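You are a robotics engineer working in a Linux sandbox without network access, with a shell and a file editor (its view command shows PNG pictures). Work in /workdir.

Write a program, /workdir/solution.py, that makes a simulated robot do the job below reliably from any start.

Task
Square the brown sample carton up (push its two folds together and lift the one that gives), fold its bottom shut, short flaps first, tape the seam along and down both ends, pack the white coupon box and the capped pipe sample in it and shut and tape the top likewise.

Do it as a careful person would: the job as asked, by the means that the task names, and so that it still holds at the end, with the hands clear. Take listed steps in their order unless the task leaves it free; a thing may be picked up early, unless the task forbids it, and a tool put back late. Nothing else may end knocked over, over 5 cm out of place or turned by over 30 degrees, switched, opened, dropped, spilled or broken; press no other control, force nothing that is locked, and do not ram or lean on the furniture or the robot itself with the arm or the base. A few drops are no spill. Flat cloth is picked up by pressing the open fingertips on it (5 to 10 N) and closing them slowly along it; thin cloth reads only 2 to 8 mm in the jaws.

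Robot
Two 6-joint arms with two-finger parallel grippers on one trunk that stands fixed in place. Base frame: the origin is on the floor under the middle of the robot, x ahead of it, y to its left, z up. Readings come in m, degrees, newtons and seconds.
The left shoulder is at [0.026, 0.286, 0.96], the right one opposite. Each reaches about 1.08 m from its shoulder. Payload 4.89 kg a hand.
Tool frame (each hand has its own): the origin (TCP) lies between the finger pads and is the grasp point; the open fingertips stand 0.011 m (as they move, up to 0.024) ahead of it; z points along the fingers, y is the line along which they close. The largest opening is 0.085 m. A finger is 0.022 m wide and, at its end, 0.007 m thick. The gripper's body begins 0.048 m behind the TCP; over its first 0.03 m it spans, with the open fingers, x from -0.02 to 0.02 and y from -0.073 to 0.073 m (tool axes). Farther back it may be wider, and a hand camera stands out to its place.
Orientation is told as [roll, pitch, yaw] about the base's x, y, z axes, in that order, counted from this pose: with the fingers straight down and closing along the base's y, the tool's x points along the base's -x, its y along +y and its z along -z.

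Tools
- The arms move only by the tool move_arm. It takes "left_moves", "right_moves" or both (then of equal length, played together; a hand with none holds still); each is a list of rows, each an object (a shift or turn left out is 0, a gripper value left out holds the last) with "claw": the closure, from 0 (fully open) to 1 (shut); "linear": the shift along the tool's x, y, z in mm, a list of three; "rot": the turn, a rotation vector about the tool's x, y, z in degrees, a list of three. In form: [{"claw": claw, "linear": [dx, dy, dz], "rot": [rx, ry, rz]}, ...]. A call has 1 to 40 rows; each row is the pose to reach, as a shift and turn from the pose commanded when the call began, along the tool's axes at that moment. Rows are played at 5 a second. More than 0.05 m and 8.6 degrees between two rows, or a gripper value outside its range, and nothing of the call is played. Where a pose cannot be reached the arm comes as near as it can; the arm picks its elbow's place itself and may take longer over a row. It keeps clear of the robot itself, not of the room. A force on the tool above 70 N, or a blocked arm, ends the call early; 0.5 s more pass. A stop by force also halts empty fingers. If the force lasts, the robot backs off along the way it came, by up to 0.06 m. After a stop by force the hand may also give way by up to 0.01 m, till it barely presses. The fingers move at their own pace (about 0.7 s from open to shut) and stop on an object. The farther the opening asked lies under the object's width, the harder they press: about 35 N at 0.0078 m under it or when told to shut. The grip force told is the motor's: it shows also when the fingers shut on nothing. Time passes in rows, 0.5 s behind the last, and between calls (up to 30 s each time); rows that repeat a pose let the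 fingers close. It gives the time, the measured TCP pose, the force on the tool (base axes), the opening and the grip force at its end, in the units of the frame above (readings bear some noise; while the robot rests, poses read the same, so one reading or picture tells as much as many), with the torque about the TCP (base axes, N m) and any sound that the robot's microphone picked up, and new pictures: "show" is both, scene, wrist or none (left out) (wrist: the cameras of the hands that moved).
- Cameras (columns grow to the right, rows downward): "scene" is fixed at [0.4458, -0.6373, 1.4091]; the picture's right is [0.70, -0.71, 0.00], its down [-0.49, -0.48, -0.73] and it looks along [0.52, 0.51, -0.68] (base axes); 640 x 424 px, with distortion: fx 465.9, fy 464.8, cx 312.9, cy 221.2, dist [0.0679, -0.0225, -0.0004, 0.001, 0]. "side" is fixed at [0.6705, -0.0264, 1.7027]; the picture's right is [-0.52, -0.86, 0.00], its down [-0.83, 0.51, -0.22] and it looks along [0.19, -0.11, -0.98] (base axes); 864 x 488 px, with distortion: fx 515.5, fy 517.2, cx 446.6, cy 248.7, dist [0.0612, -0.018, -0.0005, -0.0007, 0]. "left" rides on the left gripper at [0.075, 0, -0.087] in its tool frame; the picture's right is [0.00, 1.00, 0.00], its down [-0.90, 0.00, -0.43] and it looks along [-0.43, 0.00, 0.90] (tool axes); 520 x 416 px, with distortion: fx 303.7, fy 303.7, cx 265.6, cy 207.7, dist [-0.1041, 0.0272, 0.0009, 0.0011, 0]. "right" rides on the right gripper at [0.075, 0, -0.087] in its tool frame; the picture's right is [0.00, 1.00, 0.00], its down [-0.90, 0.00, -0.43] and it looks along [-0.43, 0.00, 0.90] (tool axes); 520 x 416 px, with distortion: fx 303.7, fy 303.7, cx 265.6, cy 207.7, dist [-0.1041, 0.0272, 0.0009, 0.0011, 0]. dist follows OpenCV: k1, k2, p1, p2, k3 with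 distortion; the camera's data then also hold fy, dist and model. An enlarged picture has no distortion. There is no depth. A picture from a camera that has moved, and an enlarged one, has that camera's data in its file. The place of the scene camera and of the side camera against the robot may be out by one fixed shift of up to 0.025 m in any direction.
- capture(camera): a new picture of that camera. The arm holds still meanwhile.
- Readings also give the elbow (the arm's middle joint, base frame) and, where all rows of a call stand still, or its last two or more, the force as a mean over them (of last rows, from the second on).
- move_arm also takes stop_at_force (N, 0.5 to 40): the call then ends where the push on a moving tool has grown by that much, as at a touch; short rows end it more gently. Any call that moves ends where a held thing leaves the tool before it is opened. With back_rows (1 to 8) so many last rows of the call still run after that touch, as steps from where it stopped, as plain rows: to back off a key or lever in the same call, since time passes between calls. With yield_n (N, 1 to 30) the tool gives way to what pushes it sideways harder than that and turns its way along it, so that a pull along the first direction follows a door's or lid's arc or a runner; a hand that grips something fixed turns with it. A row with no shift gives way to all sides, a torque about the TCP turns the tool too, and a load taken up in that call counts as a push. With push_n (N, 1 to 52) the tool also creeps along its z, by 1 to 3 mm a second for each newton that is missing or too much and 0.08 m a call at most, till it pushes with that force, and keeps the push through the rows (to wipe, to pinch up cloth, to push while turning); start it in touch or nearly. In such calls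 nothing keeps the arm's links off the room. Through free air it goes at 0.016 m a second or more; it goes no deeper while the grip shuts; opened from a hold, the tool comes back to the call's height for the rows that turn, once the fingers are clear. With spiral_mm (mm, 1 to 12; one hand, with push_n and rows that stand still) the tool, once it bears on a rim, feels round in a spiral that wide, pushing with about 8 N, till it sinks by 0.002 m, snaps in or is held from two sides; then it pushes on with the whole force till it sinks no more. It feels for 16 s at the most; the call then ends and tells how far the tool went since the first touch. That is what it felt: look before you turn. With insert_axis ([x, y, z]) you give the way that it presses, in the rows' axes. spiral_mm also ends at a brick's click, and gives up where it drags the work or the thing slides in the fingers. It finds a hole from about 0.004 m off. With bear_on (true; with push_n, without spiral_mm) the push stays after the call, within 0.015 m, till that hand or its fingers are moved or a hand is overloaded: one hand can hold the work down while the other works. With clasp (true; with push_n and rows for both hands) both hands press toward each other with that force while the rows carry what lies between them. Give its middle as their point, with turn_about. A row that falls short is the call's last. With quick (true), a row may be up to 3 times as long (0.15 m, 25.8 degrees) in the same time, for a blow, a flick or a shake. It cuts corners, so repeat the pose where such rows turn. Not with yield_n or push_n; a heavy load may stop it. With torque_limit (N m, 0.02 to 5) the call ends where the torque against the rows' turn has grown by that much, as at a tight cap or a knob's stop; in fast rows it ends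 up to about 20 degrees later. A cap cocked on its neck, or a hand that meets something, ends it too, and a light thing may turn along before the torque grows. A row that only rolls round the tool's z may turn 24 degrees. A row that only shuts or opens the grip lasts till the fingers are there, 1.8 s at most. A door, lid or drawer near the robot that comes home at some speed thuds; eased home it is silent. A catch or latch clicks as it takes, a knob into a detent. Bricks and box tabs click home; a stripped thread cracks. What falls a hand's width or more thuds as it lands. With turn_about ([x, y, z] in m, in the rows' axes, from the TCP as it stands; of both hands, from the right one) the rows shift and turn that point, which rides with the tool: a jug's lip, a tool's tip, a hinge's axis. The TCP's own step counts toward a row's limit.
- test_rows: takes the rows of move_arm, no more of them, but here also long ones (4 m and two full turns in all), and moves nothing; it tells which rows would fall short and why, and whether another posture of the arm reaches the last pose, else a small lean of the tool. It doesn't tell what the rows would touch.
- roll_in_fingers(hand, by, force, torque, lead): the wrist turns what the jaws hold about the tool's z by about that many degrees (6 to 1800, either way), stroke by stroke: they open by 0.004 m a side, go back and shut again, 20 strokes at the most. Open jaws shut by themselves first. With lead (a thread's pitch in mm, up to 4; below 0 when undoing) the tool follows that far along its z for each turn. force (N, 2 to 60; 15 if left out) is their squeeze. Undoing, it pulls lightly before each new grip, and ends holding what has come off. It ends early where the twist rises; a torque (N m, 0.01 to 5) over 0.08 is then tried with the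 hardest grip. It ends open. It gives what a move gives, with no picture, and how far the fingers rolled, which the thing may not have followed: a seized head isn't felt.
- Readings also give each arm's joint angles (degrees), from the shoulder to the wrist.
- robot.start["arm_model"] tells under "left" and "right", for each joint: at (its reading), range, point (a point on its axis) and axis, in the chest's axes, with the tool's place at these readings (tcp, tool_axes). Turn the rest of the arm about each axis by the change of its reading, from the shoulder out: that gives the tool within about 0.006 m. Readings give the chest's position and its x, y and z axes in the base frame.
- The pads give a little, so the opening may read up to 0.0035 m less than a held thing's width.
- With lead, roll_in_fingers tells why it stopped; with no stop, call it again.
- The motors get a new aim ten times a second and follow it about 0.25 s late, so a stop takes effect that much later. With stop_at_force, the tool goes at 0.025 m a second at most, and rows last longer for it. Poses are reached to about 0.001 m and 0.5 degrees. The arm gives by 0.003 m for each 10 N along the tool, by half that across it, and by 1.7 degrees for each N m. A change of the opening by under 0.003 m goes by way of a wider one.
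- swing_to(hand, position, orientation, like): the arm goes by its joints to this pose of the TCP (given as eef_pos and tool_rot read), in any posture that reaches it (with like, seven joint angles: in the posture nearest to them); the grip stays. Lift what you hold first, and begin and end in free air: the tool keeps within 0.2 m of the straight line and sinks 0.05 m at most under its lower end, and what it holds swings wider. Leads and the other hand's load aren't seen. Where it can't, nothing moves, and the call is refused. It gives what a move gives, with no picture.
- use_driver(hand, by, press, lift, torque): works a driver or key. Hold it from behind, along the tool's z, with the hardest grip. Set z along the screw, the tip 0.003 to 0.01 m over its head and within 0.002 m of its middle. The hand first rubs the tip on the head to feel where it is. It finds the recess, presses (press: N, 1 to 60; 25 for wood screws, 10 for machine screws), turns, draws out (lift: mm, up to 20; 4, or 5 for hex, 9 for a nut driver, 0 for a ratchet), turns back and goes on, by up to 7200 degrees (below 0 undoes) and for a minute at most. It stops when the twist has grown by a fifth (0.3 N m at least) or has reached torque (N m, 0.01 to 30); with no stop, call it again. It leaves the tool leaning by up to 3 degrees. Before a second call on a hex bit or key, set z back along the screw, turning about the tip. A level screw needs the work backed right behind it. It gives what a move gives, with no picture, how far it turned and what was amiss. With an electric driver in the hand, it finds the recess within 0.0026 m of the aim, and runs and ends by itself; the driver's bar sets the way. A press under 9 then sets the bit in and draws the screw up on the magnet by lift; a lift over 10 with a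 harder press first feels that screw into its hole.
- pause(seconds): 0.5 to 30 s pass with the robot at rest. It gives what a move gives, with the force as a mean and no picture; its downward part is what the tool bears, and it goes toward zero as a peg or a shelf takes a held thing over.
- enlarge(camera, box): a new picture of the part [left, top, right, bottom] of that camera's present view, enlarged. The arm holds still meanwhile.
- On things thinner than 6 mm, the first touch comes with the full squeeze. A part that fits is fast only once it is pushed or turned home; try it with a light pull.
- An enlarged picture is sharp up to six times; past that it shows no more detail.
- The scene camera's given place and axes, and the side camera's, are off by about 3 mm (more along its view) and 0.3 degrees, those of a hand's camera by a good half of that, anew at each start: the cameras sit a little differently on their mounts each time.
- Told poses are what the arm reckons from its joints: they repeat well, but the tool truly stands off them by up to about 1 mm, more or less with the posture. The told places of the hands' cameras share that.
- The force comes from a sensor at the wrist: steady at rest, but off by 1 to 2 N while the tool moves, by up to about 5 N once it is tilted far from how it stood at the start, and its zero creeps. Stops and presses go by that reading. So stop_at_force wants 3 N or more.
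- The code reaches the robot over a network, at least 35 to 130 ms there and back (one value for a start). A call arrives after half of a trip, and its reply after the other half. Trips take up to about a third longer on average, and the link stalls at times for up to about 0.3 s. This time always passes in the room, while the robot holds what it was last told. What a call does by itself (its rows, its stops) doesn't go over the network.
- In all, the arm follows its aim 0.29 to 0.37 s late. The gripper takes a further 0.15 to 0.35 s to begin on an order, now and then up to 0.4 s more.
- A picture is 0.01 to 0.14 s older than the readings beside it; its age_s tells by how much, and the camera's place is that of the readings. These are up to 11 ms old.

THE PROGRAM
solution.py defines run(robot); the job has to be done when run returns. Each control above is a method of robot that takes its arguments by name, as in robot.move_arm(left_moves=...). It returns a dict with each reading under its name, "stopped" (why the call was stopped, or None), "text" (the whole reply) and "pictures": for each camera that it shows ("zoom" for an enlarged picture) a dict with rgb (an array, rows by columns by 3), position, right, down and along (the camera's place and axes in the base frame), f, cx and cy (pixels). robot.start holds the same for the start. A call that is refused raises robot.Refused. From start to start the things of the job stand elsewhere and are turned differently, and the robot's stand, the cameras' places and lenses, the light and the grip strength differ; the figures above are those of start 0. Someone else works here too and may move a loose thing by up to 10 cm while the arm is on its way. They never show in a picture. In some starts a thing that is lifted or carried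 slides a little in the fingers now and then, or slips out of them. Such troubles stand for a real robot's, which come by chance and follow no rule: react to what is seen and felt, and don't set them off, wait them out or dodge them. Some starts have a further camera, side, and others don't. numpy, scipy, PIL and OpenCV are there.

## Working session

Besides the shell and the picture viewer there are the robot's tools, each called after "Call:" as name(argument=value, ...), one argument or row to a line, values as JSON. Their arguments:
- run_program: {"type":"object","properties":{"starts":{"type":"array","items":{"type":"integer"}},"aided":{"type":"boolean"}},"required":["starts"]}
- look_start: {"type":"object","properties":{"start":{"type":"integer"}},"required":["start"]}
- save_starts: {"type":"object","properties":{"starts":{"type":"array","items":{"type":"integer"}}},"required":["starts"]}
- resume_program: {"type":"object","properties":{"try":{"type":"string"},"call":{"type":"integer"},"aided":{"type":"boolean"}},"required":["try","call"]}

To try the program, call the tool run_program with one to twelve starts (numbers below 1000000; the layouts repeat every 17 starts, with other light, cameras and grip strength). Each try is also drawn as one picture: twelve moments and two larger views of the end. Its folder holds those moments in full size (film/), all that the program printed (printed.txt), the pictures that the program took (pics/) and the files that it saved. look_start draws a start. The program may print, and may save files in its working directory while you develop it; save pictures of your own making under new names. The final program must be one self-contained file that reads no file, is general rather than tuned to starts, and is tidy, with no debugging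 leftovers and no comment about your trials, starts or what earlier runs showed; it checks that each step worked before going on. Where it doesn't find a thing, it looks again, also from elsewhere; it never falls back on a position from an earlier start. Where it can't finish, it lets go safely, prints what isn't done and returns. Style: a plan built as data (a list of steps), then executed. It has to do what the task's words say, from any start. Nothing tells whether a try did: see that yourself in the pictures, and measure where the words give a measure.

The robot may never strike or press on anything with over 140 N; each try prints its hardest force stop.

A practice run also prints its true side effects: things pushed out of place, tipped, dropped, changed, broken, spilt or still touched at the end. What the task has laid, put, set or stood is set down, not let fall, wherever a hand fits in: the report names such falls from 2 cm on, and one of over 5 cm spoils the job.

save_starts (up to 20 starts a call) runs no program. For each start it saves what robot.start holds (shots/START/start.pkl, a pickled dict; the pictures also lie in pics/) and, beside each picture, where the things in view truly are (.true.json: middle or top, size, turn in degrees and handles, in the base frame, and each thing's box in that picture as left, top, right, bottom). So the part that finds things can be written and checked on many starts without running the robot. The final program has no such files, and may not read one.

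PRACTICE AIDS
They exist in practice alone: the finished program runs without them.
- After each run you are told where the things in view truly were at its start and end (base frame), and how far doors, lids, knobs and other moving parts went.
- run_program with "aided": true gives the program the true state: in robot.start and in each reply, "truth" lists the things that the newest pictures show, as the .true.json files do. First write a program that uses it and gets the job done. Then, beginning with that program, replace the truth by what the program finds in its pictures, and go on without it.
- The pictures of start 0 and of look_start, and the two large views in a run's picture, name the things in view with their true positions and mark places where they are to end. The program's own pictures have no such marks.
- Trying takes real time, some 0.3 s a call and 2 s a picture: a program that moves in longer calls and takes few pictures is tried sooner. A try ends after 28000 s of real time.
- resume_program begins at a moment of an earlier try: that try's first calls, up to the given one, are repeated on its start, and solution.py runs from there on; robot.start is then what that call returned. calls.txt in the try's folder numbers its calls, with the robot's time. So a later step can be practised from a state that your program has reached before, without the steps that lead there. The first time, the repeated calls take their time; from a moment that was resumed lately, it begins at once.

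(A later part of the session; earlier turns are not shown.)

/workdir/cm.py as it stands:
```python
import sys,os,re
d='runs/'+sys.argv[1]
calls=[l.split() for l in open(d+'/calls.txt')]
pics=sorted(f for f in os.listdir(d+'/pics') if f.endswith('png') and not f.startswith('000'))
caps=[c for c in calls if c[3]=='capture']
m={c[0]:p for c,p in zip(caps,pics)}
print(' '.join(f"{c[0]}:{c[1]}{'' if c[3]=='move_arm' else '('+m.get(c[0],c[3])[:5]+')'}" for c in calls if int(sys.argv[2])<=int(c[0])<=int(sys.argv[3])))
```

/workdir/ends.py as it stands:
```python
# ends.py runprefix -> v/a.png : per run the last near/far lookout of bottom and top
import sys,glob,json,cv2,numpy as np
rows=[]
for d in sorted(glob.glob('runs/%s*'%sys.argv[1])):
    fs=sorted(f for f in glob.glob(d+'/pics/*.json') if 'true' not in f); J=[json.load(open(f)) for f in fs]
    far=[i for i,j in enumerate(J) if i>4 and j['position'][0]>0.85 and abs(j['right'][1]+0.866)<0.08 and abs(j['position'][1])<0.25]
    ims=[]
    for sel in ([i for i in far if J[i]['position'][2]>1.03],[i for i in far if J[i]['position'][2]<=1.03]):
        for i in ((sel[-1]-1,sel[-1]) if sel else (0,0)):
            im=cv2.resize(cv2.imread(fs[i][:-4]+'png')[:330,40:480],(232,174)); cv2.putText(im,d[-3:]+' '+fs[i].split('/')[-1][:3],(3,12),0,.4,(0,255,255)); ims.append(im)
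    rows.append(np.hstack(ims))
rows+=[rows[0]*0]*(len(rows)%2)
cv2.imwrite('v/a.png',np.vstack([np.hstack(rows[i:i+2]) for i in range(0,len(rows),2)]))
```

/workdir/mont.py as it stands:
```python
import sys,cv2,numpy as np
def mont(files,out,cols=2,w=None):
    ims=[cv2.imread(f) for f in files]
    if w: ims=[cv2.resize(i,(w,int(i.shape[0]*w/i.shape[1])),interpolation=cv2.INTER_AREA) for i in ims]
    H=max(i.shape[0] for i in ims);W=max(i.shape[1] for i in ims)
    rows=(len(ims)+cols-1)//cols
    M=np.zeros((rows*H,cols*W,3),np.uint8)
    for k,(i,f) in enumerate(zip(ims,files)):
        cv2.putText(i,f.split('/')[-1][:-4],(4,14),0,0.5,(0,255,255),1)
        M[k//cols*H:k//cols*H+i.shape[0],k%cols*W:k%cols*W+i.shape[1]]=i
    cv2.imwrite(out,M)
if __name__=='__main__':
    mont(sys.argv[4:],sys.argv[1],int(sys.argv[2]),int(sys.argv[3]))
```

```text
truly, at the start (base frame, m): brown sample carton middle [0.762, 0.065, 0.742], turned -68.0 degrees; white coupon box middle [0.812, 0.238, 0.756], turned 10.0 degrees; brown sample carton inside top [0.721, 0.049, 0.818], turned -68.0 degrees; capped pipe sample middle [0.707, 0.239, 0.762], turned -34.0 degrees; brown sample carton back bottom flap middle [0.735, -0.107, 0.751], turned to 0.0 degrees (shut 90.0, open 0.0); brown sample carton right bottom flap middle [0.752, -0.138, 0.744], turned to -0.0 degrees (shut 90.0, open 0.0); brown sample carton front bottom flap middle [0.68, 0.032, 0.742], turned to 0.0 degrees (shut 90.0, open 0.0); brown sample carton left bottom flap middle [0.67, 0.067, 0.748], turned to 0.0 degrees (shut 90.0, open 0.0); brown sample carton back wall middle [0.818, -0.074, 0.751], turned to 178.0 degrees (shut 90.0, open 0.0); brown sample carton right wall middle [0.831, -0.107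, 0.744], turned to 2.0 degrees (shut 90.0, open 0.0); brown sample carton left wall middle [0.749, 0.098, 0.748], turned to 2.0 degrees (shut 90.0, open 0.0); red tape gun middle [0.826, -0.39, 0.769], turned -3.0 degrees; brown sample carton back top flap middle [0.9, -0.041, 0.751], turned to 0.0 degrees (shut 90.0, open 0.0); brown sample carton right top flap middle [0.91, -0.075, 0.744], turned to -0.0 degrees (shut 90.0, open 0.0)
truly, at the end (base frame, m): brown sample carton middle [0.721, 0.027, 0.792], turned 2.0 degrees; white coupon box middle [0.73, -0.085, 0.763], turned -177.0 degrees; brown sample carton inside top [0.724, -0.05, 0.748], turned 2.0 degrees; capped pipe sample middle [0.726, -0.01, 0.765], turned 158.0 degrees; brown sample carton back top flap middle [0.731, -0.089, 0.843], turned to 90.1 degrees (shut 90.0, open 0.0); brown sample carton left top flap middle [0.653, -0.051, 0.839], turned to 90.7 degrees (shut 90.0, open 0.0); brown sample carton front top flap middle [0.723, -0.012, 0.843], turned to 90.4 degrees (shut 90.0, open 0.0); brown sample carton back wall middle [0.732, -0.127, 0.792], turned to 92.3 degrees (shut 90.0, open 0.0); brown sample carton right top flap middle [0.801, -0.049, 0.837], turned to 93.0 degrees (shut 90.0, open 0.0); brown sample carton left wall middle [0.615, -0.054, 0.792], turned to 87.7 degrees (shut 90.0, open 0.0)
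truly, parts that move: brown sample carton back bottom flap turns from 90 (shut) to 0 (open) degrees: 0 at the start, 0 to 90.4 on the way, 90 at the end; brown sample carton right bottom flap turns from 90 (shut) to 0 (open) degrees: -0 at the start, -0.6 to 169.4 on the way, 89.7 at the end; brown sample carton front bottom flap turns from 90 (shut) to 0 (open) degrees: 0 at the start, -0.5 to 90.4 on the way, 90 at the end; brown sample carton left bottom flap turns from 90 (shut) to 0 (open) degrees: 0 at the start, -3 to 169.8 on the way, 89.7 at the end; brown sample carton back wall turns from 90 (shut) to 0 (open) degrees: 178 at the start, 45 to 178 on the way, 92.3 at the end; brown sample carton right wall turns from 90 (shut) to 0 (open) degrees: 2 at the start, 2 to 135 on the way, 87.7 at the end; brown sample carton left wall turns from 90 (shut) to 0 (open) degrees: 2 at the start, 2 to 135 on the way, 87.7 at the end; brown sample carton back top flap turns from 90 (shut) to 0 (open) degrees: 0 at the start, 0 to 90.4 on the way, 90.1 at the end
The carton is packed, shut and taped.

start 170: the program ran to its end; ended at 1030 s after 439 calls; force stops 0; side effects: none; picture: runs/068_start170/film.png
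truly, at the start (base frame, m): brown sample carton middle [0.806, -0.149, 0.742], turned -80.0 degrees; white coupon box middle [0.887, 0.082, 0.756], turned -154.0 degrees; brown sample carton inside top [0.763, -0.156, 0.818], turned -80.0 degrees; capped pipe sample middle [0.86, 0.173, 0.762], turned 8.0 degrees; brown sample carton back bottom flap middle [0.744, -0.311, 0.751], turned to 0.0 degrees (shut 90.0, open 0.0); brown sample carton back wall middle [0.832, -0.296, 0.751], turned to 178.0 degrees (shut 90.0, open 0.0); brown sample carton front bottom flap middle [0.719, -0.163, 0.742], turned to 0.0 degrees (shut 90.0, open 0.0); brown sample carton left bottom flap middle [0.717, -0.128, 0.748], turned to 0.0 degrees (shut 90.0, open 0.0); brown sample carton back top flap middle [0.919, -0.281, 0.751], turned to 0.0 degrees (shut 90.0, open 0.0); brown sample carton left wall middle [0.801, -0.114, 0.748], turned to 2.0 degrees (shut 90.0, open 0.0); red tape gun middle [0.875, -0.54, 0.769], turned -5.0 degrees; brown sample carton front top flap middle [0.894, -0.134, 0.742], turned to 0.0 degrees (shut 90.0, open 0.0); brown sample carton left top flap middle [0.884, -0.1, 0.748], turned to 0.0 degrees (shut 90.0, open 0.0)
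truly, at the end (base frame, m): brown sample carton middle [0.721, 0.027, 0.792], turned 2.0 degrees; white coupon box middle [0.73, -0.086, 0.763], turned 1.0 degrees; brown sample carton inside top [0.723, -0.05, 0.748], turned 2.0 degrees; capped pipe sample middle [0.726, -0.011, 0.765], turned -149.0 degrees; brown sample carton front top flap middle [0.722, -0.012, 0.843], turned to 90.4 degrees (shut 90.0, open 0.0); brown sample carton back top flap middle [0.729, -0.089, 0.843], turned to 90.1 degrees (shut 90.0, open 0.0); brown sample carton left top flap middle [0.652, -0.051, 0.837], turned to 92.5 degrees (shut 90.0, open 0.0); brown sample carton back wall middle [0.731, -0.127, 0.792], turned to 92.0 degrees (shut 90.0, open 0.0); brown sample carton right top flap middle [0.799, -0.049, 0.837], turned to 93.1 degrees (shut 90.0, open 0.0); brown sample carton left wall middle [0.614, -0.054, 0.792], turned to 88.0 degrees (shut 90.0, open 0.0)
truly, parts that move: brown sample carton back bottom flap turns from 90 (shut) to 0 (open) degrees: 0 at the start, 0 to 90.4 on the way, 90 at the end; brown sample carton back wall turns from 90 (shut) to 0 (open) degrees: 178 at the start, 45 to 178 on the way, 92 at the end; brown sample carton front bottom flap turns from 90 (shut) to 0 (open) degrees: 0 at the start, -0.2 to 90.4 on the way, 90 at the end; brown sample carton left bottom flap turns from 90 (shut) to 0 (open) degrees: 0 at the start, -1 to 168.9 on the way, 89.7 at the end; brown sample carton back top flap turns from 90 (shut) to 0 (open) degrees: 0 at the start, -0.1 to 90.4 on the way, 90.1 at the end; brown sample carton left wall turns from 90 (shut) to 0 (open) degrees: 2 at the start, 2 to 135 on the way, 88 at the end; brown sample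 carton front top flap turns from 90 (shut) to 0 (open) degrees: 0 at the start, -0.5 to 90.4 on the way, 90.4 at the end; brown sample carton left top flap turns from 90 (shut) to 0 (open) degrees: 0 at the start, 0 to 170.3 on the way, 92.5 at the end
The carton is packed, shut and taped.

start 171: the program ran to its end; ended at 911 s after 398 calls; force stops 0; side effects: capped pipe sample was let fall 2 cm into its place; picture: runs/068_start171/film.png
truly, at the start (base frame, m): brown sample carton middle [0.797, -0.136, 0.742], turned -76.0 degrees; white coupon box middle [0.664, 0.089, 0.756], turned -53.0 degrees; brown sample carton inside top [0.753, -0.147, 0.818], turned -76.0 degrees; capped pipe sample middle [0.792, 0.222, 0.762], turned -123.0 degrees; brown sample carton back bottom flap middle [0.748, -0.303, 0.751], turned to 0.0 degrees (shut 90.0, open 0.0); brown sample carton front bottom flap middle [0.711, -0.158, 0.742], turned to 0.0 degrees (shut 90.0, open 0.0); brown sample carton back wall middle [0.834, -0.281, 0.751], turned to 178.0 degrees (shut 90.0, open 0.0); brown sample carton left bottom flap middle [0.706, -0.123, 0.748], turned to 0.0 degrees (shut 90.0, open 0.0); brown sample carton left wall middle [0.788, -0.102, 0.748], turned to 2.0 degrees (shut 90.0, open 0.0); brown sample carton back top flap middle [0.92, -0.259, 0.751], turned to 0.0 degrees (shut 90.0, open 0.0); brown sample carton front top flap middle [0.883, -0.114, 0.742], turned to 0.0 degrees (shut 90.0, open 0.0); brown sample carton left top flap middle [0.87, -0.081, 0.748], turned to 0.0 degrees (shut 90.0, open 0.0); red tape gun middle [0.882, -0.488, 0.769], turned 2.0 degrees
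truly, at the end (base frame, m): brown sample carton middle [0.722, 0.025, 0.792], turned 2.0 degrees; white coupon box middle [0.726, -0.082, 0.763], turned -177.0 degrees; brown sample carton inside top [0.724, -0.052, 0.748], turned 2.0 degrees; capped pipe sample middle [0.726, -0.009, 0.765], turned 71.0 degrees; brown sample carton front top flap middle [0.723, -0.014, 0.843], turned to 90.4 degrees (shut 90.0, open 0.0); brown sample carton back top flap middle [0.731, -0.091, 0.843], turned to 90.1 degrees (shut 90.0, open 0.0); brown sample carton left top flap middle [0.653, -0.053, 0.838], turned to 92.0 degrees (shut 90.0, open 0.0); brown sample carton back wall middle [0.732, -0.129, 0.792], turned to 92.1 degrees (shut 90.0, open 0.0); brown sample carton right top flap middle [0.801, -0.051, 0.838], turned to 91.8 degrees (shut 90.0, open 0.0); brown sample carton left wall middle [0.615, -0.056, 0.792], turned to 87.9 degrees (shut 90.0, open 0.0)
truly, parts that move: brown sample carton back bottom flap turns from 90 (shut) to 0 (open) degrees: 0 at the start, 0 to 90.4 on the way, 90 at the end; brown sample carton front bottom flap turns from 90 (shut) to 0 (open) degrees: 0 at the start, -0.8 to 90.4 on the way, 90 at the end; brown sample carton back wall turns from 90 (shut) to 0 (open) degrees: 178 at the start, 45 to 178 on the way, 92.1 at the end; brown sample carton left bottom flap turns from 90 (shut) to 0 (open) degrees: 0 at the start, -2.5 to 170.8 on the way, 89.7 at the end; brown sample carton left wall turns from 90 (shut) to 0 (open) degrees: 2 at the start, 2 to 135 on the way, 87.9 at the end; brown sample carton back top flap turns from 90 (shut) to 0 (open) degrees: 0 at the start, -0.4 to 90.4 on the way, 90.1 at the end; brown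 sample carton front top flap turns from 90 (shut) to 0 (open) degrees: 0 at the start, 0 to 90.4 on the way, 90.4 at the end; brown sample carton left top flap turns from 90 (shut) to 0 (open) degrees: 0 at the start, 0 to 170 on the way, 92 at the end
The carton is packed, shut and taped.
```

```bash
cd /workdir && cmp solution.py old/final_068.py && wc solution.py && python3 ends.py 068 && ls runs 2>/dev/null | tail -5; ls
```

```text
 1580  8862 73629 solution.py
068_start167
068_start168
068_start169
068_start170
068_start171
__pycache__
cm.py
e.py
ends.py
exp
geo.py
kin.py
last.sh
lay.py
lg.sh
lk.py
mk.sh
mock.py
mont.py
montage0.py
old
pics
pv.py
reg.py
res.sh
rl.sh
runs
shots
sol0.py
solold.py
solution.py
src
st.sh
start0
sub.py
t1.py
t10.py
t11.py
t12.py
t13.py
t2.py
t3.py
t4.py
t5.py
t6.py
t7.py
t8.py
t9.py
top.py
tp.py
v
vt.py
```

View /workdir/v/a.png

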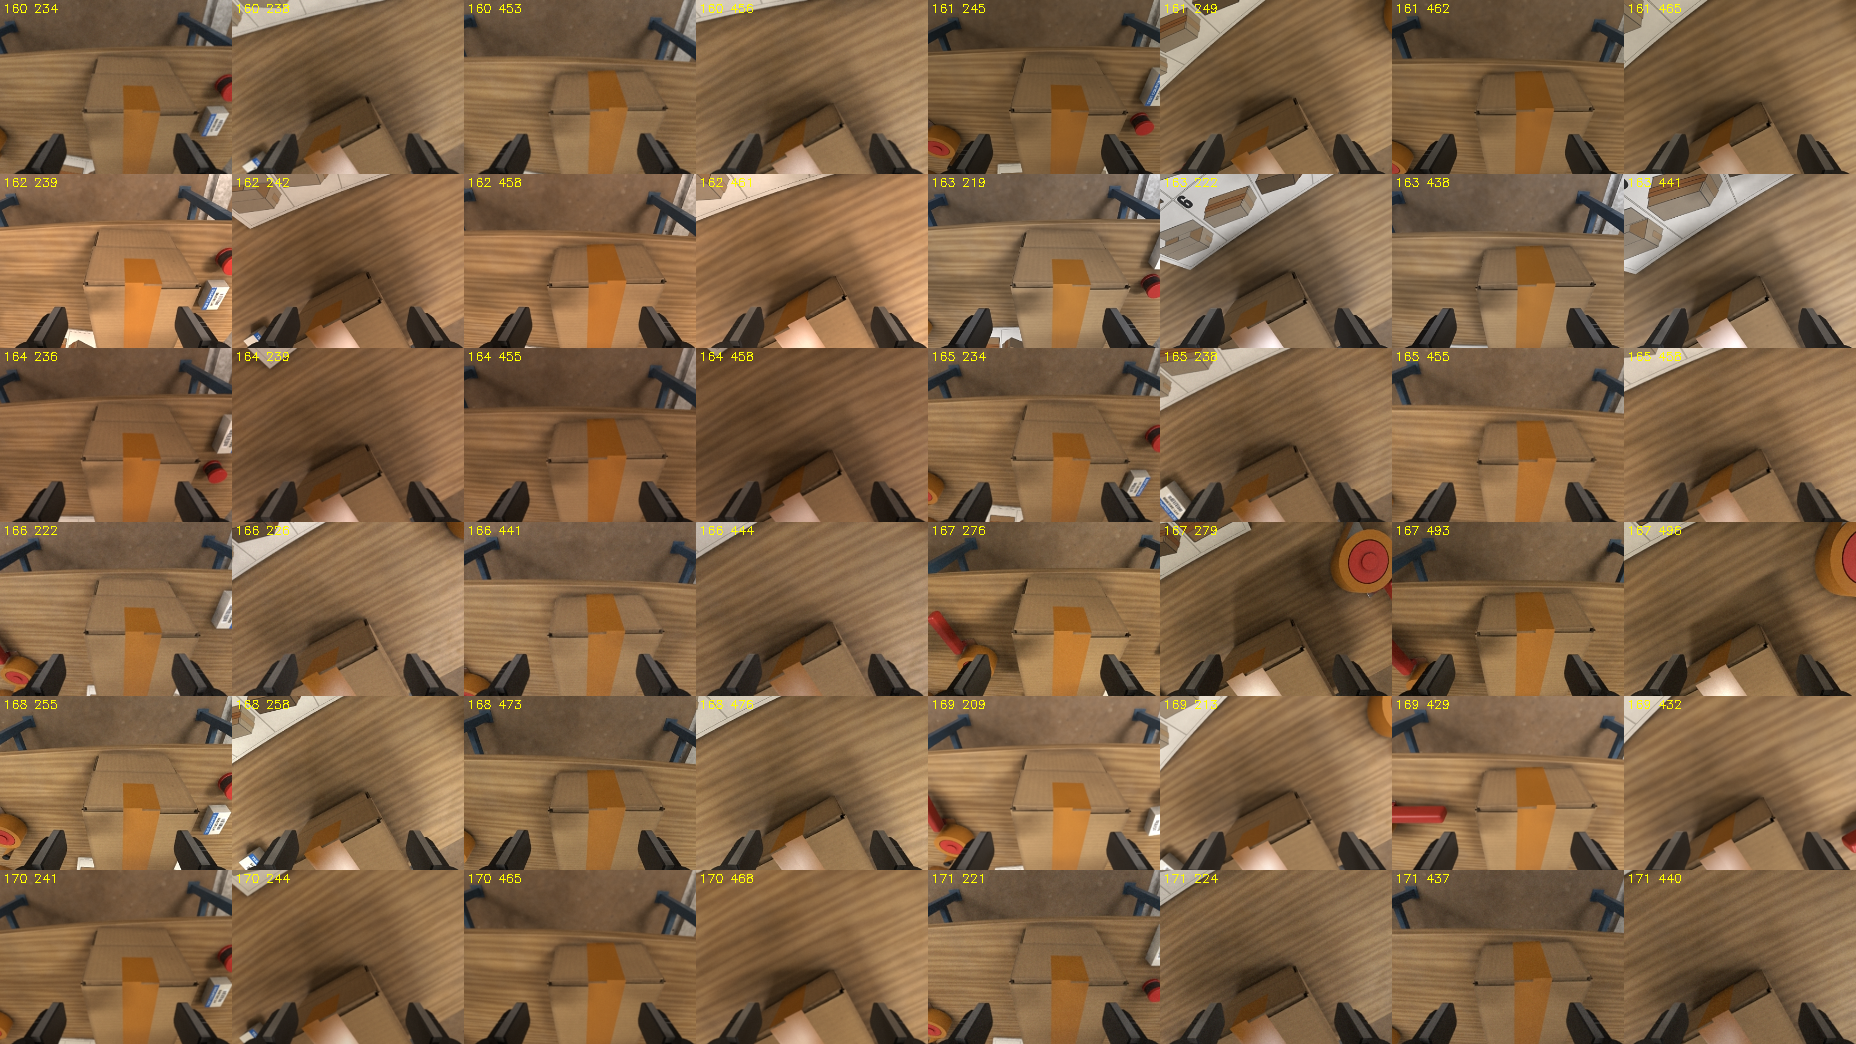

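```bash
cd /workdir && cat runs/068_start171/printed.txt | tail -40; grep -n "def pack" -A95 src/job.py
```

```text
The carton is packed, shut and taped.
218:def pack(bench, sample):
219-    """Sets a sample down on the carton's floor, beside the middle, on the side that is still free."""
220-    arms = bench.arms
221-    bench.view_of(LEFT, bench.lies[sample].place)
222-    elbow_room = np.clip(bench.see(sample, LEFT).place[1] - bench.spot[1] - 0.215, -0.08, 0)
223-    bring_back(bench, bench.spot + elbow_room * Y, 0.025)
224-    grip = pick(bench, sample)
225-    if grip[2, 2] > -0.99:
226-        put_aside(bench, sample, grip, 0.2)
227-        grip = pick(bench, sample)
228-    far_side_taken = any(lie.place[0] > bench.carton_place[0] for lie in bench.packed.values())
229-
230-    def inside(height, tilt):
231-        return over_carton(bench, grip[2, 3] - TABLE + 3 * CARD + height, tilt if far_side_taken else -tilt)
232-
233-    arms.go({LEFT: [raised(grip, 0.2), inside(0.19, 0)]}, hold=1)
234-    arms.go({LEFT: [inside(0.05, 0), inside(0.04, 20)]}, spin=15, stop_at_force=12)
235-    if not arms.move({LEFT: inside(0.01, 20)}, stop_at_force=10):
236-        arms.move({LEFT: inside(-0.01, 20)}, speed=0.012, stop_at_force=4)
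237-    arms.set_claw([LEFT], claw_for(bench.lies[sample].size()[1] + 0.01))
238-    way_out = [inside(0.012, 17), inside(0.035, 14), inside(0.06, 0), inside(0.19, 0)]
239-    arms.go({LEFT: [T for T in way_out if T[2, 3] > arms.told[LEFT][2, 3]]}, speed=0.06)
240-
241-
242-def check_packed(bench, sample):
243-    bench.see_carton()
244-    bench.arms.go({LEFT: [over_carton(bench, z) for z in (0.3, 0.23)]}, hold=2)
245-    lie = bench.eyes.find_thing(sample, bench.eyes.views([LEFT]), bench.carton_place, 0.085, TABLE + 2 * CARD)
246-    bench.withdraw()
247-    if lie is None:
248-        raise Failed(f"the {sample.name} does not show in the carton")
249-    bench.packed[sample] = lie
250-    del bench.lies[sample]
251-
252-
253-# ---------------------------------------------------------------- squaring up and turning
254-
255-def blank_place(bench):
256-    return bench.spot - [0, HALF_WIDTH, 0]
257-
258-
259-def slide_blank(bench):
260-    """Slides the flat carton to the work spot under the fingertips of both hands."""
261-    arms = bench.arms
262-
263-    def finger(hand, frame, height):
264-        point = apply(frame, [0, 0.14 * SIDE[hand], 0.0105 - 0.002 * SIDE[hand] + height])
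265-        return fingertips_at(point, rot(Z, -50 * SIDE[hand]) @ pitched(35), 1.0, 1)
266-
267-    bench.see_carton()
268-    start, goal = on_table(bench.carton_place), on_table(blank_place(bench))
269-    arms.go(for_both(lambda h: [finger(h, start, z) for z in (0.12, 0.05)]), claw=1.0, hold=1)
270-    arms.go(for_both(lambda h: finger(h, start, 0.012)), stop_at_force=10)
271-    arms.go(for_both(lambda h: finger(h, start, -0.004)), speed=0.03, hold=2)
272-    arms.go(for_both(lambda h: [finger(h, blend(start, goal, t), -0.004) for t in np.linspace(0, 1, 9)]),
273-            speed=0.08, hold=2)
274-    bench.carton_place = blank_place(bench)
275-
276-
277-def check_blank(bench):
278-    bench.see_carton()
279-    if apart(bench.carton_place, blank_place(bench)) > 0.025 or abs(bench.carton_place[2]) > 7:
280-        raise Failed("the flat carton is not on the work spot")
281-
282-
283-def push_folds(bench):
284-    """Pushes the two folds together and lifts the one that gives, until the carton is square."""
285-    arms = bench.arms
286-    frame = on_table(bench.carton_place) @ pose([0, HALF_WIDTH, 0])
287-
288-    def finger(hand, corner, squeeze):
289-        if hand == LEFT:
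290-            lean = np.interp(corner, [45, 80], [0, 28])
291-            height = 0.002 + 2 * FINGER_HALF_WIDTH * sin(lean)
292-            y = HALF_LENGTH + CARD * sin(corner) - squeeze
293-        else:
294-            lean, under_fold = 0, np.interp(corner, [10, 50], [0.0032, 0.011])
295-            height = 2 * HALF_WIDTH * sin(corner) + CARD * (1 - cos(corner)) - under_fold
296-            y = -HALF_LENGTH - 2 * HALF_WIDTH * cos(corner) - CARD * sin(corner) + squeeze
297-        return frame @ fingertips_at([0, y, height], leaning(hand, lean), 0.4, -1)
298-
299-    arms.go(for_both(lambda h: [raised(finger(h, FLAT, -0.01), z) for z in (0.15, 0.06)]), claw=0.4, hold=1)
300-    arms.go(for_both(lambda h: finger(h, FLAT, -0.01)), stop_at_force=8)
301-    arms.go(for_both(lambda h: finger(h, FLAT, 0.015)), speed=0.02, hold=2)
302-    arms.go(for_both(lambda h: finger(h, 10, 0.015)), speed=0.015, hold=2)
303-    arms.go(for_both(lambda h: finger(h, 15, 0.006)), speed=0.02, hold=2)
304-    for a, b in ((15, 45), (45, 70), (70, 92)):
305-        arms.go(for_both(lambda h: [finger(h, w, 0.005) for w in np.linspace(a, b, 7)]), speed=0.06, hold=2)
306-    arms.go(for_both(lambda h: [finger(h, w, 0.003) for w in np.linspace(92, 25, 14)]), speed=0.06, hold=2)
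307-    arms.go(for_both(lambda h: finger(h, 25, -0.012)), speed=0.06)
308-
309-
310-def check_opened(bench):
311-    if bench.see_carton(*[replace(bench.carton, corner=w) for w in (FLAT, *range(24, 52, 3))]).corner == FLAT:
312-        raise Failed("the carton still lies flat")
313-
```

```bash
cd /workdir && ls runs/068_start171 && wc -l runs/068_start171/calls.txt && sed -n 255,330p runs/068_start171/calls.txt | cut -c1-220
```

```text
calls.txt
film
film.png
pics
printed.txt
solution.py
398 runs/068_start171/calls.txt
255 588.9 s test_rows
256 591.4 s move_arm
257 591.4 s capture
258 592.6 s test_rows
259 594.3 s move_arm
260 597.7 s move_arm
261 599.6 s move_arm
262 604.3 s move_arm
263 612.0 s move_arm
264 613.8 s move_arm
265 615.1 s move_arm
266 616.9 s move_arm
267 621.0 s move_arm
268 622.0 s move_arm
269 625.5 s move_arm
270 625.6 s capture
271 626.8 s capture
272 632.3 s move_arm
273 632.3 s capture
274 634.9 s move_arm
275 638.4 s move_arm
276 641.6 s move_arm
277 644.7 s move_arm
278 648.4 s move_arm
279 652.2 s move_arm
280 655.5 s move_arm
281 657.0 s move_arm
282 660.4 s move_arm
283 660.5 s capture
284 661.6 s capture
285 667.3 s move_arm
286 670.4 s move_arm
287 672.6 s move_arm
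288 678.7 s move_arm
289 680.7 s move_arm
290 682.2 s move_arm
291 684.3 s move_arm
292 684.3 s capture
293 685.5 s capture
294 690.7 s move_arm
295 693.8 s move_arm
296 698.7 s move_arm
297 702.6 s move_arm
298 705.9 s move_arm
299 707.3 s move_arm
300 710.8 s move_arm
301 710.9 s capture
302 712.0 s capture
303 714.9 s move_arm
304 717.6 s move_arm
305 717.7 s capture
306 718.8 s capture
307 724.3 s move_arm
308 724.4 s capture
309 729.4 s move_arm
310 732.8 s move_arm
311 735.1 s move_arm
312 735.2 s capture
313 741.9 s move_arm
314 742.0 s capture
315 746.5 s move_arm
316 749.8 s move_arm
317 751.0 s move_arm
318 754.4 s move_arm
319 754.5 s capture
320 763.1 s move_arm
321 764.8 s move_arm
322 766.0 s move_arm
323 767.7 s move_arm
324 769.0 s move_arm
325 770.6 s move_arm
326 772.3 s move_arm
327 774.4 s move_arm
328 774.4 s capture
329 777.4 s move_arm
330 778.7 s move_arm
```

```bash
cd /workdir && sed -n 1,217p src/job.py
```

```text
# ---------------------------------------------------------------- the bench

WORK_X = 0.735
CLEAR_HEIGHT = TABLE + 0.3
SEARCH_POINTS = {LEFT: [(0.82, 0.15), (0.8, -0.02), (0.9, 0.35), (0.68, 0.3)],
                 RIGHT: [(0.78, -0.5), (0.7, -0.27), (0.95, -0.25), (0.95, -0.08), (0.8, -0.72)]}
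# The open hand as balls: x, y, z in the tool's frame, and the radius.
HAND_BALLS = np.array([(0, 0.043, 0.005, 0.012), (0, -0.043, 0.005, 0.012), (0, 0.05, -0.055, 0.025),
                       (0, -0.05, -0.055, 0.025), (0.075, 0, -0.1, 0.03),
                       (0, 0, -0.11, 0.05), (0, 0, -0.17, 0.05), (0, 0, -0.24, 0.06)])


def for_both(function):
    return {hand: function(hand) for hand in HANDS}


def way_down(grip, height):
    """The poses that lead from high over the table to so far over a grip."""
    return [pose([-0.05, 0, height + 0.12]) @ grip, raised(grip, height)]


def gaps(points, others):
    """The distance from each of the points to the nearest of the others."""
    return cdist(points, others).min(axis=1)


def crowding(tools, obstacles, margin=0.0):
    """How far the hand, in the worst of these poses, comes within the margin of the obstacles."""
    balls = np.vstack([apply(tool, HAND_BALLS[:, :3]) for tool in tools])
    return max(0, margin + (np.tile(HAND_BALLS[:, 3], len(tools)) - gaps(balls, obstacles)).max())


class Bench:
    """What is known of the things on the table, and the moves for looking at them."""

    def __init__(self, robot):
        self.arms = Arms(robot)
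        self.eyes = Eyes(robot, self.arms)
        self.carton = Carton(LYING)
        self.carton_place = None
        self.outcomes = []
        self.lies = {}
        self.packed = {}
        self.gun_home = None
        self.gun_grasp = GUN.grasp
        self.as_gripped = None
        self.blocked_holds = []
        self.spot = np.array([WORK_X, -0.15, 0.0])
        self.taping_spot = np.array([WORK_X - 0.01, -0.05, 0.0])

    def lift_clear(self, hands):
        told = self.arms.told
        self.arms.move({h: raised(told[h], max(0, CLEAR_HEIGHT - told[h][2, 3])) for h in hands})

    def withdraw(self, hands=HANDS):
        """Lifts the hands clear and brings them, open, to where they overlook the work spot."""
        self.lift_clear(hands)
        self.arms.go({h: pose([self.spot[0] - 0.1, self.spot[1] + SIDE[h] * 0.2, TABLE + 0.42],
                              rot(X, -28 * SIDE[h]) @ pitched(5)) for h in hands}, claw=0.0, hold=2)
        self.arms.resync(hands)

    def hides(self, point):
        """Whether the carton stands between the robot and a point of the table."""
        if self.carton_place is None or self.carton.corner != SQUARE:
            return False
        return point[0] > self.carton_place[0] + 0.1 and abs(point[1] - self.carton_place[1]) < 0.17

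    def view_of(self, hand, point, slant=0):
        """Takes a picture of a point of the table from above, or from the hand's side if it is hidden."""
        self.lift_clear([hand])
        x, y, axes = min(point[0] - 0.13, 0.85), point[1], pitched(8)
        if self.hides(point):
            x, y, axes, slant = 0.865, y + 0.13 * SIDE[hand], rot(Y, -10) @ leaning(hand, 8), -SIDE[hand] * abs(slant)
        self.arms.move({hand: pose([x, y - 0.36 * sin(slant), CLEAR_HEIGHT + 0.02], rot(X, slant) @ axes)},
                       claw=0.0, hold=2)
        return self.eyes.views([hand])[0]

    def see_carton(self, *shapes):
        """Steps back and looks where the carton is and which of the shapes it has; returns that shape."""
        shapes = shapes or [self.carton]
        whole_table = ((0.82, -0.15, 0), (0.2, 0.35, 50))
        area = whole_table if self.carton_place is None else (self.carton_place, (0.11, 0.11, 25))
        self.withdraw()
        found = self.eyes.find_carton(shapes, self.eyes.views(HANDS), *area)
        if found is None:
            views = [self.view_of(hand, (0.8, -0.15 + 0.2 * SIDE[hand])) for hand in (RIGHT, LEFT)]
            found = self.eyes.find_carton(shapes, views, *whole_table)
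        if found is None:
            self.carton_place = None
            raise Failed("the carton is nowhere in sight")
        self.carton, self.carton_place = found
        return self.carton

    def see(self, thing, hand):
        """Looks for a thing near its last place; unless it shows clearly there, searches the table from above."""
        eyes, found = self.eyes, []
        if thing in self.lies:
            found.append(eyes.find_thing(thing, eyes.views([hand]), self.lies[thing].place, 0.11))
        for point in SEARCH_POINTS[hand]:
            if not any(lie and lie.score > SURE_SCORE for lie in found):
                found.append(eyes.find_thing(thing, [self.view_of(hand, point)], point, 0.3))
        if not any(found):
            raise Failed(f"the {thing.name} is nowhere in sight")
        self.lies[thing] = max(filter(None, found), key=lambda lie: lie.score)
        return self.lies[thing]

    def close_in(self, thing, hand, choose_grip, opening):
        """Hovers over a thing until a look from there confirms its place, then lowers the open fingers around it."""
        for _ in range(5):
            before = self.lies[thing]
            grip = choose_grip(before)
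            self.arms.go({hand: way_down(grip, 0.08)}, claw=claw_for(opening), hold=2)
            now = self.see(thing, hand)
            if now.rest == before.rest and gaps(now.outline(), before.outline()).max() < 0.008:
                grip = choose_grip(now)
                self.arms.go({hand: raised(grip, 0.07)}, claw=claw_for(opening))
                self.arms.go({hand: grip}, stop_at_force=8)
                return grip
        raise Failed(f"the {thing.name} does not stay in its place")

    def obstacles(self, but):
        """Points on the carton and on the loose things but one."""
        frame = raised(on_table(self.carton_place), self.carton.middle_height())
        a, b, _, d = apply(frame, self.carton.panels()).transpose(1, 0, 2)
        return np.vstack([a + s * (b - a) + t * (d - a) for s in np.linspace(0, 1, 15) for t in np.linspace(0, 1, 7)]
                         + [apply(lie.frame(), thing.hull) for thing, lie in self.lies.items() if thing is not but])


def survey(bench):
    bench.see_carton()
    bench.gun_home = bench.see(GUN, RIGHT).place
    for sample in SAMPLES:
        bench.see(sample, LEFT)
    gun_edge = bench.lies[GUN].outline()[:, 1].max()
    bench.spot[1] = np.clip(-0.05, gun_edge + 0.3, gun_edge + 0.58)
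    bench.taping_spot[1] = np.clip(-0.05, gun_edge + 0.2, gun_edge + 0.58)


def check_survey(bench):
    if bench.carton_place is None or any(thing not in bench.lies for thing in (GUN, *SAMPLES)):
        raise Failed("not all things were found")


def check_shape(bench):
    """Makes sure that the carton has the first of the shapes that the step can leave."""
    if bench.see_carton(*bench.outcomes) is not bench.outcomes[0]:
        raise Failed("the carton does not have the shape that it should")


# ---------------------------------------------------------------- the samples

def sample_grip(bench, lie):
    """The most upright grip that is in reach and keeps the hand off the other things."""
    x, y, yaw = lie.place
    if lie.is_round():
        yaws = [(turn, abs(turn) / 30) for turn in range(-110, 71, 20)]
    else:
        yaws = [(wrap(yaw + skew + 20, 180) - 20, 2 * abs(skew)) for skew in (0, -14, 14, -28, 28)]
    obstacles = bench.obstacles(but=lie.thing)
    options = []
    for pitch, (turn, cost) in itertools.product((0, 15, 30, 45), yaws):
        depth = max(0.021, lie.size()[2] - 0.024) - 0.006 * sin(pitch)
        grip = fingertips_at([x, y, TABLE + lie.size()[2] - depth], rot(Z, turn) @ pitched(pitch), 0.4)
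        options.append((pitch + cost + 4000 * crowding([grip], obstacles), grip))
    for _, grip in sorted(options, key=lambda option: option[0]):
        if bench.arms.reaches(LEFT, [raised(grip, 0.09), grip]):
            return grip
    raise Failed(f"the {lie.thing.name} is out of reach")


def pick(bench, sample):
    grip = bench.close_in(sample, LEFT, lambda lie: sample_grip(bench, lie), 0.078)
    bench.arms.grip([LEFT], sample, bench.lies[sample].size()[1])
    return grip


def put_aside(bench, sample, grip, height):
    """Carries the gripped sample to a free place beside the work spot."""
    arms, lie = bench.arms, bench.lies[sample]
    obstacles = bench.obstacles(but=sample)[:, :2]
    goals = [replace(lie, place=bench.spot + [dx, 0.245, 0]) for dx in (-0.05, 0.07, 0.01, -0.08, 0.12)]
    goal = max(goals, key=lambda option: min(gaps(option.outline(), obstacles).min(), 0.045))
    yaw = np.degrees(np.arctan2(-grip[0, 1], grip[1, 1]))
    put = on_table(goal.place) @ inverse(on_table([*lie.place[:2], yaw])) @ grip
    arms.go({LEFT: [raised(grip, height), raised(put, height), raised(put, 0.02)]}, speed=0.12, hold=1)
    bench.lies[sample] = goal
    arms.move({LEFT: raised(put, -0.004)}, speed=0.015, stop_at_force=4)
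    arms.set_claw([LEFT], claw_for(0.07))
    arms.go({LEFT: raised(put, 0.09)}, hold=2)
    bench.see(sample, LEFT)


def in_the_way(bench):
    """The samples that lie on the work spot, or too far off to be taken straight from above."""
    lies = sorted((bench.lies[sample] for sample in SAMPLES), key=lambda lie: -lie.place[1])
    return [lie.thing for lie in lies
            if lie.outline()[:, 1].min() < bench.spot[1] + 0.2 or apart(lie.place, bench.arms.feet[LEFT]) > 0.86]


def make_room(bench):
    for sample in in_the_way(bench):
        put_aside(bench, sample, pick(bench, sample), 0.055)


def check_room(bench):
    for sample in SAMPLES:
        bench.view_of(LEFT, bench.lies[sample].place)
        bench.see(sample, LEFT)
    if in_the_way(bench):
        raise Failed("a sample still lies in the way")


def over_carton(bench, height, tilt=0):
    """The left hand over the middle of the open carton, tilted about its knuckles."""
    return on_table(bench.carton_place) @ pose(Z * (height + 0.074), rot(Y, tilt) @ leaning(LEFT, 0)) @ pose(0.074 * Z)
```

```bash
cd /workdir && sed -n 225,275p runs/068_start171/calls.txt | tr '\n' ';'; echo; python3 cm.py 068_start171 225 275; cat exp/debug.py; cat exp/p140.py; cat mk.sh
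```

```text
225 525.9 s capture;226 529.0 s move_arm;227 530.9 s move_arm;228 531.0 s capture;229 532.3 s capture;230 534.0 s test_rows;231 536.5 s move_arm;232 536.5 s capture;233 538.2 s test_rows;234 539.1 s move_arm;235 542.5 s move_arm;236 544.6 s move_arm;237 548.8 s move_arm;238 556.5 s move_arm;239 558.4 s move_arm;240 560.2 s move_arm;241 562.0 s move_arm;242 566.1 s move_arm;243 567.2 s move_arm;244 570.6 s move_arm;245 570.7 s capture;246 571.8 s capture;247 577.4 s move_arm;248 577.5 s capture;249 580.3 s move_arm;250 583.7 s move_arm;251 584.6 s move_arm;252 586.5 s move_arm;253 586.5 s capture;254 587.6 s capture;255 588.9 s test_rows;256 591.4 s move_arm;257 591.4 s capture;258 592.6 s test_rows;259 594.3 s move_arm;260 597.7 s move_arm;261 599.6 s move_arm;262 604.3 s move_arm;263 612.0 s move_arm;264 613.8 s move_arm;265 615.1 s move_arm;266 616.9 s move_arm;267 621.0 s move_arm;268 622.0 s move_arm;269 625.5 s move_arm;270 625.6 s capture;271 626.8 s capture;272 632.3 s move_arm;273 632.3 s capture;274 634.9 s move_arm;275 638.4 s move_arm;
225:525.9(267_r) 226:529.0 227:530.9 228:531.0(270_l) 229:532.3(271_l) 230:534.0(test_) 231:536.5 232:536.5(274_l) 233:538.2(test_) 234:539.1 235:542.5 236:544.6 237:548.8 238:556.5 239:558.4 240:560.2 241:562.0 242:566.1 243:567.2 244:570.6 245:570.7(289_l) 246:571.8(290_r) 247:577.4 248:577.5(292_l) 249:580.3 250:583.7 251:584.6 252:586.5 253:586.5(297_l) 254:587.6(298_l) 255:588.9(test_) 256:591.4 257:591.4(301_l) 258:592.6(test_) 259:594.3 260:597.7 261:599.6 262:604.3 263:612.0 264:613.8 265:615.1 266:616.9 267:621.0 268:622.0 269:625.5 270:625.6(315_l) 271:626.8(316_r) 272:632.3 273:632.3(318_l) 274:634.9 275:638.4
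import pickle,traceback,time
NAMES={'coupon box':'white coupon box','pipe sample':'capped pipe sample','tape gun':'red tape gun'}
_locate=locate; SCORES=[]
def locate(*a,**k):
    r=_locate(*a,**k); SCORES.append(round(float(r[0]),2)); return r
_Eyes=Eyes
class Eyes(_Eyes):
    k=0
    def views(s,hands):
        s.last=v=_Eyes.views(s,hands); s.k+=1
        pics={}
        for h,w in zip(hands,v):
            p=dict(w.picture); p['rgb']=cv2.imencode('.png',p['rgb'])[1]; p['opening']=s.arms.opening(h); p['tool']=s.arms.measured(h); pics[h]=p; w.k=s.k
        s.rec=dict(pics=pics,truth=dict(s.robot.truth),step=s.robot.step,call=s.robot.n,tools={h:s.arms.measured(h) for h in HANDS}); s.save()
        return v
    def save(s,**k):
        s.rec.update(k); pickle.dump(s.rec,open('look%03d.pkl'%s.k,'wb'))
    def find_carton(s,shapes,views,middle,reach):
        R=s.robot; t0=time.time(); SCORES.clear()
        found=_Eyes.find_carton(s,shapes,views,middle,reach)
        if found is None: R.p('  look%d carton NONE'%s.k,SCORES); return None
        shape,place=found
        s.save(kind='carton',shapes=[(c.attitude,c.corner,c.bottom,c.top) for c in shapes],guess=middle,place=place,best=list(shapes).index(shape),views=[v.k for v in views])
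        t=R.truth.get('brown sample carton')
        front=apply(raised(on_table(place),shape.middle_height()),shape.panels()[0].mean(axis=0))
        R.p('  look%d carton'%s.k,place,SCORES,shape.corner,shape.bottom,shape.top,'err',t and (np.round((front-t['centre'])*1000,1),t['yaw'],t['tilt']),'%.1fs'%(time.time()-t0))
        return found
    def find_thing(s,thing,views,*a,**k):
        R=s.robot; t0=time.time(); SCORES.clear()
        lie=_Eyes.find_thing(s,thing,views,*a,**k); s.save(kind=thing.name,place=lie and lie.place,rest=lie and lie.rest,args=a,views=[v.k for v in views])
        t=R.truth.get(NAMES[thing.name]); e=t and (t['centre'],t['yaw'],t['tilt'])
        if t and lie: e=np.round((apply(lie.frame(),GUN.middle if thing is GUN else np.zeros(3))-t['centre'])*1000,1),t['yaw'],t['tilt']
        R.p('  look%d'%s.k,thing.name,lie and (lie.rest,lie.place),SCORES,'err',e,'%.1fs'%(time.time()-t0))
        return lie
    def hand_on_gun(s,cal=None):
        x=_Eyes.hand_on_gun(s,cal); s.save(kind='held'); t=s.robot.truth.get('red tape gun'); e=None; d=x*0 if cal is None else x-cal
        if t:
            G=GUN.shifted_grasp(d*[1,0,1,1,0])@inverse(s.arms.measured(RIGHT)); h,c=apply(G,t['handles'][0]),apply(G,t['centre']); e=np.round([h[0]*1000,(h+(c-h)*2.52)[2]*1000-29])
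        s.robot.p('  look%d grasp'%s.k,'cal' if cal is None else d[[0,2,3]].round(),'e',e); return x
    def taped_shares(s,carton,place,end,views):
        r=_Eyes.taped_shares(s,carton,place,end,views); s.save(kind='tape',shape=(carton.attitude,carton.corner,carton.bottom,carton.top),place=place,end=end,views=[v.k for v in views])
        s.robot.p('  look%d tape'%s.k,np.round(r,2)); return r
import base64,io
class _P(pickle.Pickler):
    def persistent_id(s,o):
        if o is BOX or o is PIPE or o is GUN: return o.name
        if isinstance(o,Carton): return ('c',o.attitude.tolist(),o.corner,o.bottom,o.top)
        if isinstance(o,Lie): return ('l',o.thing.name,o.rest,list(map(float,o.place)))
class _U(pickle.Unpickler):
    def persistent_load(s,i):
        T={t.name:t for t in(BOX,PIPE,GUN)}
        if not isinstance(i,tuple): return T[i]
        return Carton(np.array(i[1]),*i[2:]) if i[0]=='c' else Lie(T[i[1]],i[2],np.array(i[3]))
RESUME=None; LAST=99; PRELUDE=None; BEFORE=None
_print=print
def run(robot):
    global print,BENCH
    R=Dbg(robot); print=lambda *a:(R.p('!!',*a),_print(str(a)[:110])); BENCH=bench=Bench(R); first=0; R.step='start'
    if RESUME:
        first,R.n,state=_U(io.BytesIO(base64.b64decode(RESUME))).load()
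        if 'places' in state: state['lies']={t:Lie(t,0,p) for t,p in state.pop('places').items()}
        bench.__dict__.update(state); bench.arms.holding={h:GUN for h in HANDS if robot.start[h+'_gripper_force']>15 and robot.start[h+'_opening']>0.002}
    try:
        if PRELUDE: first=PRELUDE(bench,R)
        for k,step in enumerate(PLAN):
            if not first<=k<=LAST: continue
            R.step=step.name; R.p('==',k,step.name,'@%d'%R.n)
            _P(open('state%02d.pkl'%k,'wb')).dump((k,R.n,{a:b for a,b in bench.__dict__.items() if a not in('arms','eyes')}))
            if BEFORE: BEFORE(bench,R,k)
            if not carry_out(step,bench): succeeds(let_go,bench,'let go'); print('FAILED',step.name); return
    except Exception as e:
        R.p('CRASH',traceback.format_exc()[-900:]); print('CRASH'); return
    print('DONE')
HOME=[0.747,-0.391,-12.]
def PRELUDE(bench,R):
    global tow_gun,plan_tow
    bench.spot[1]=bench.taping_spot[1]=-0.05
    c=replace(Carton(LYING),corner=SQUARE).turned(Y,90).turned(Z,-90).folded(BOTTOM,SHUT,SHUT).turned(Y,90).turned(Y,90)
    bench.carton=c.folded(TOP,SHUT,HALF_SHUT)
    bench.carton_place=bench.taping_spot.copy(); bench.gun_home=np.array(HOME)
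    bench.lies[GUN]=Lie(GUN,0,bench.gun_home)
    _tow=tow_gun; _plan=plan_tow
    def truth():
        R.capture(camera='scene'); t=R.truth.get('red tape gun'); c=R.truth.get('brown sample carton')
        return t and (t['centre'],t['yaw'],t['tilt']),'C',c['centre'][:2],c['yaw']
    def tow_gun(bench,lie):
        R.p('>> tow',lie.rest,lie.place,*truth()); _tow(bench,lie); R.p('>> towed',bench.lies[GUN].place)
    def plan_tow(bench,lie):
        g,w,s=_plan(bench,lie); R.p('>> plan',g[:3,3],g[:3,2],w,crowding([raised(g,.05),g,*(s@g)],bench.obstacles(but=GUN),0.012)); return g,w,s
    bench.see_carton()
    return [k for k,s in enumerate(PLAN) if s.name=='tape the top'][0]
#!/bin/bash
cd /workdir; cat src/core.py src/things.py src/vision.py src/eyes.py src/job.py src/dbg.py "$@" > solution.py; python3 -m py_compile solution.py
```

```bash
cd /workdir && ls runs/068_start171/pics | grep -E "^(270|274|292|297|301|318)" ; python3 mont.py v/a.png 3 600 $(ls runs/068_start171/pics/{270,274,292,297,301,318}_left.* | grep -v json)
```

```text
270_left.json
270_left.png
274_left.json
274_left.png
292_left.json
292_left.png
297_left.json
297_left.png
301_left.json
301_left.png
318_left.json
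318_left.png
```

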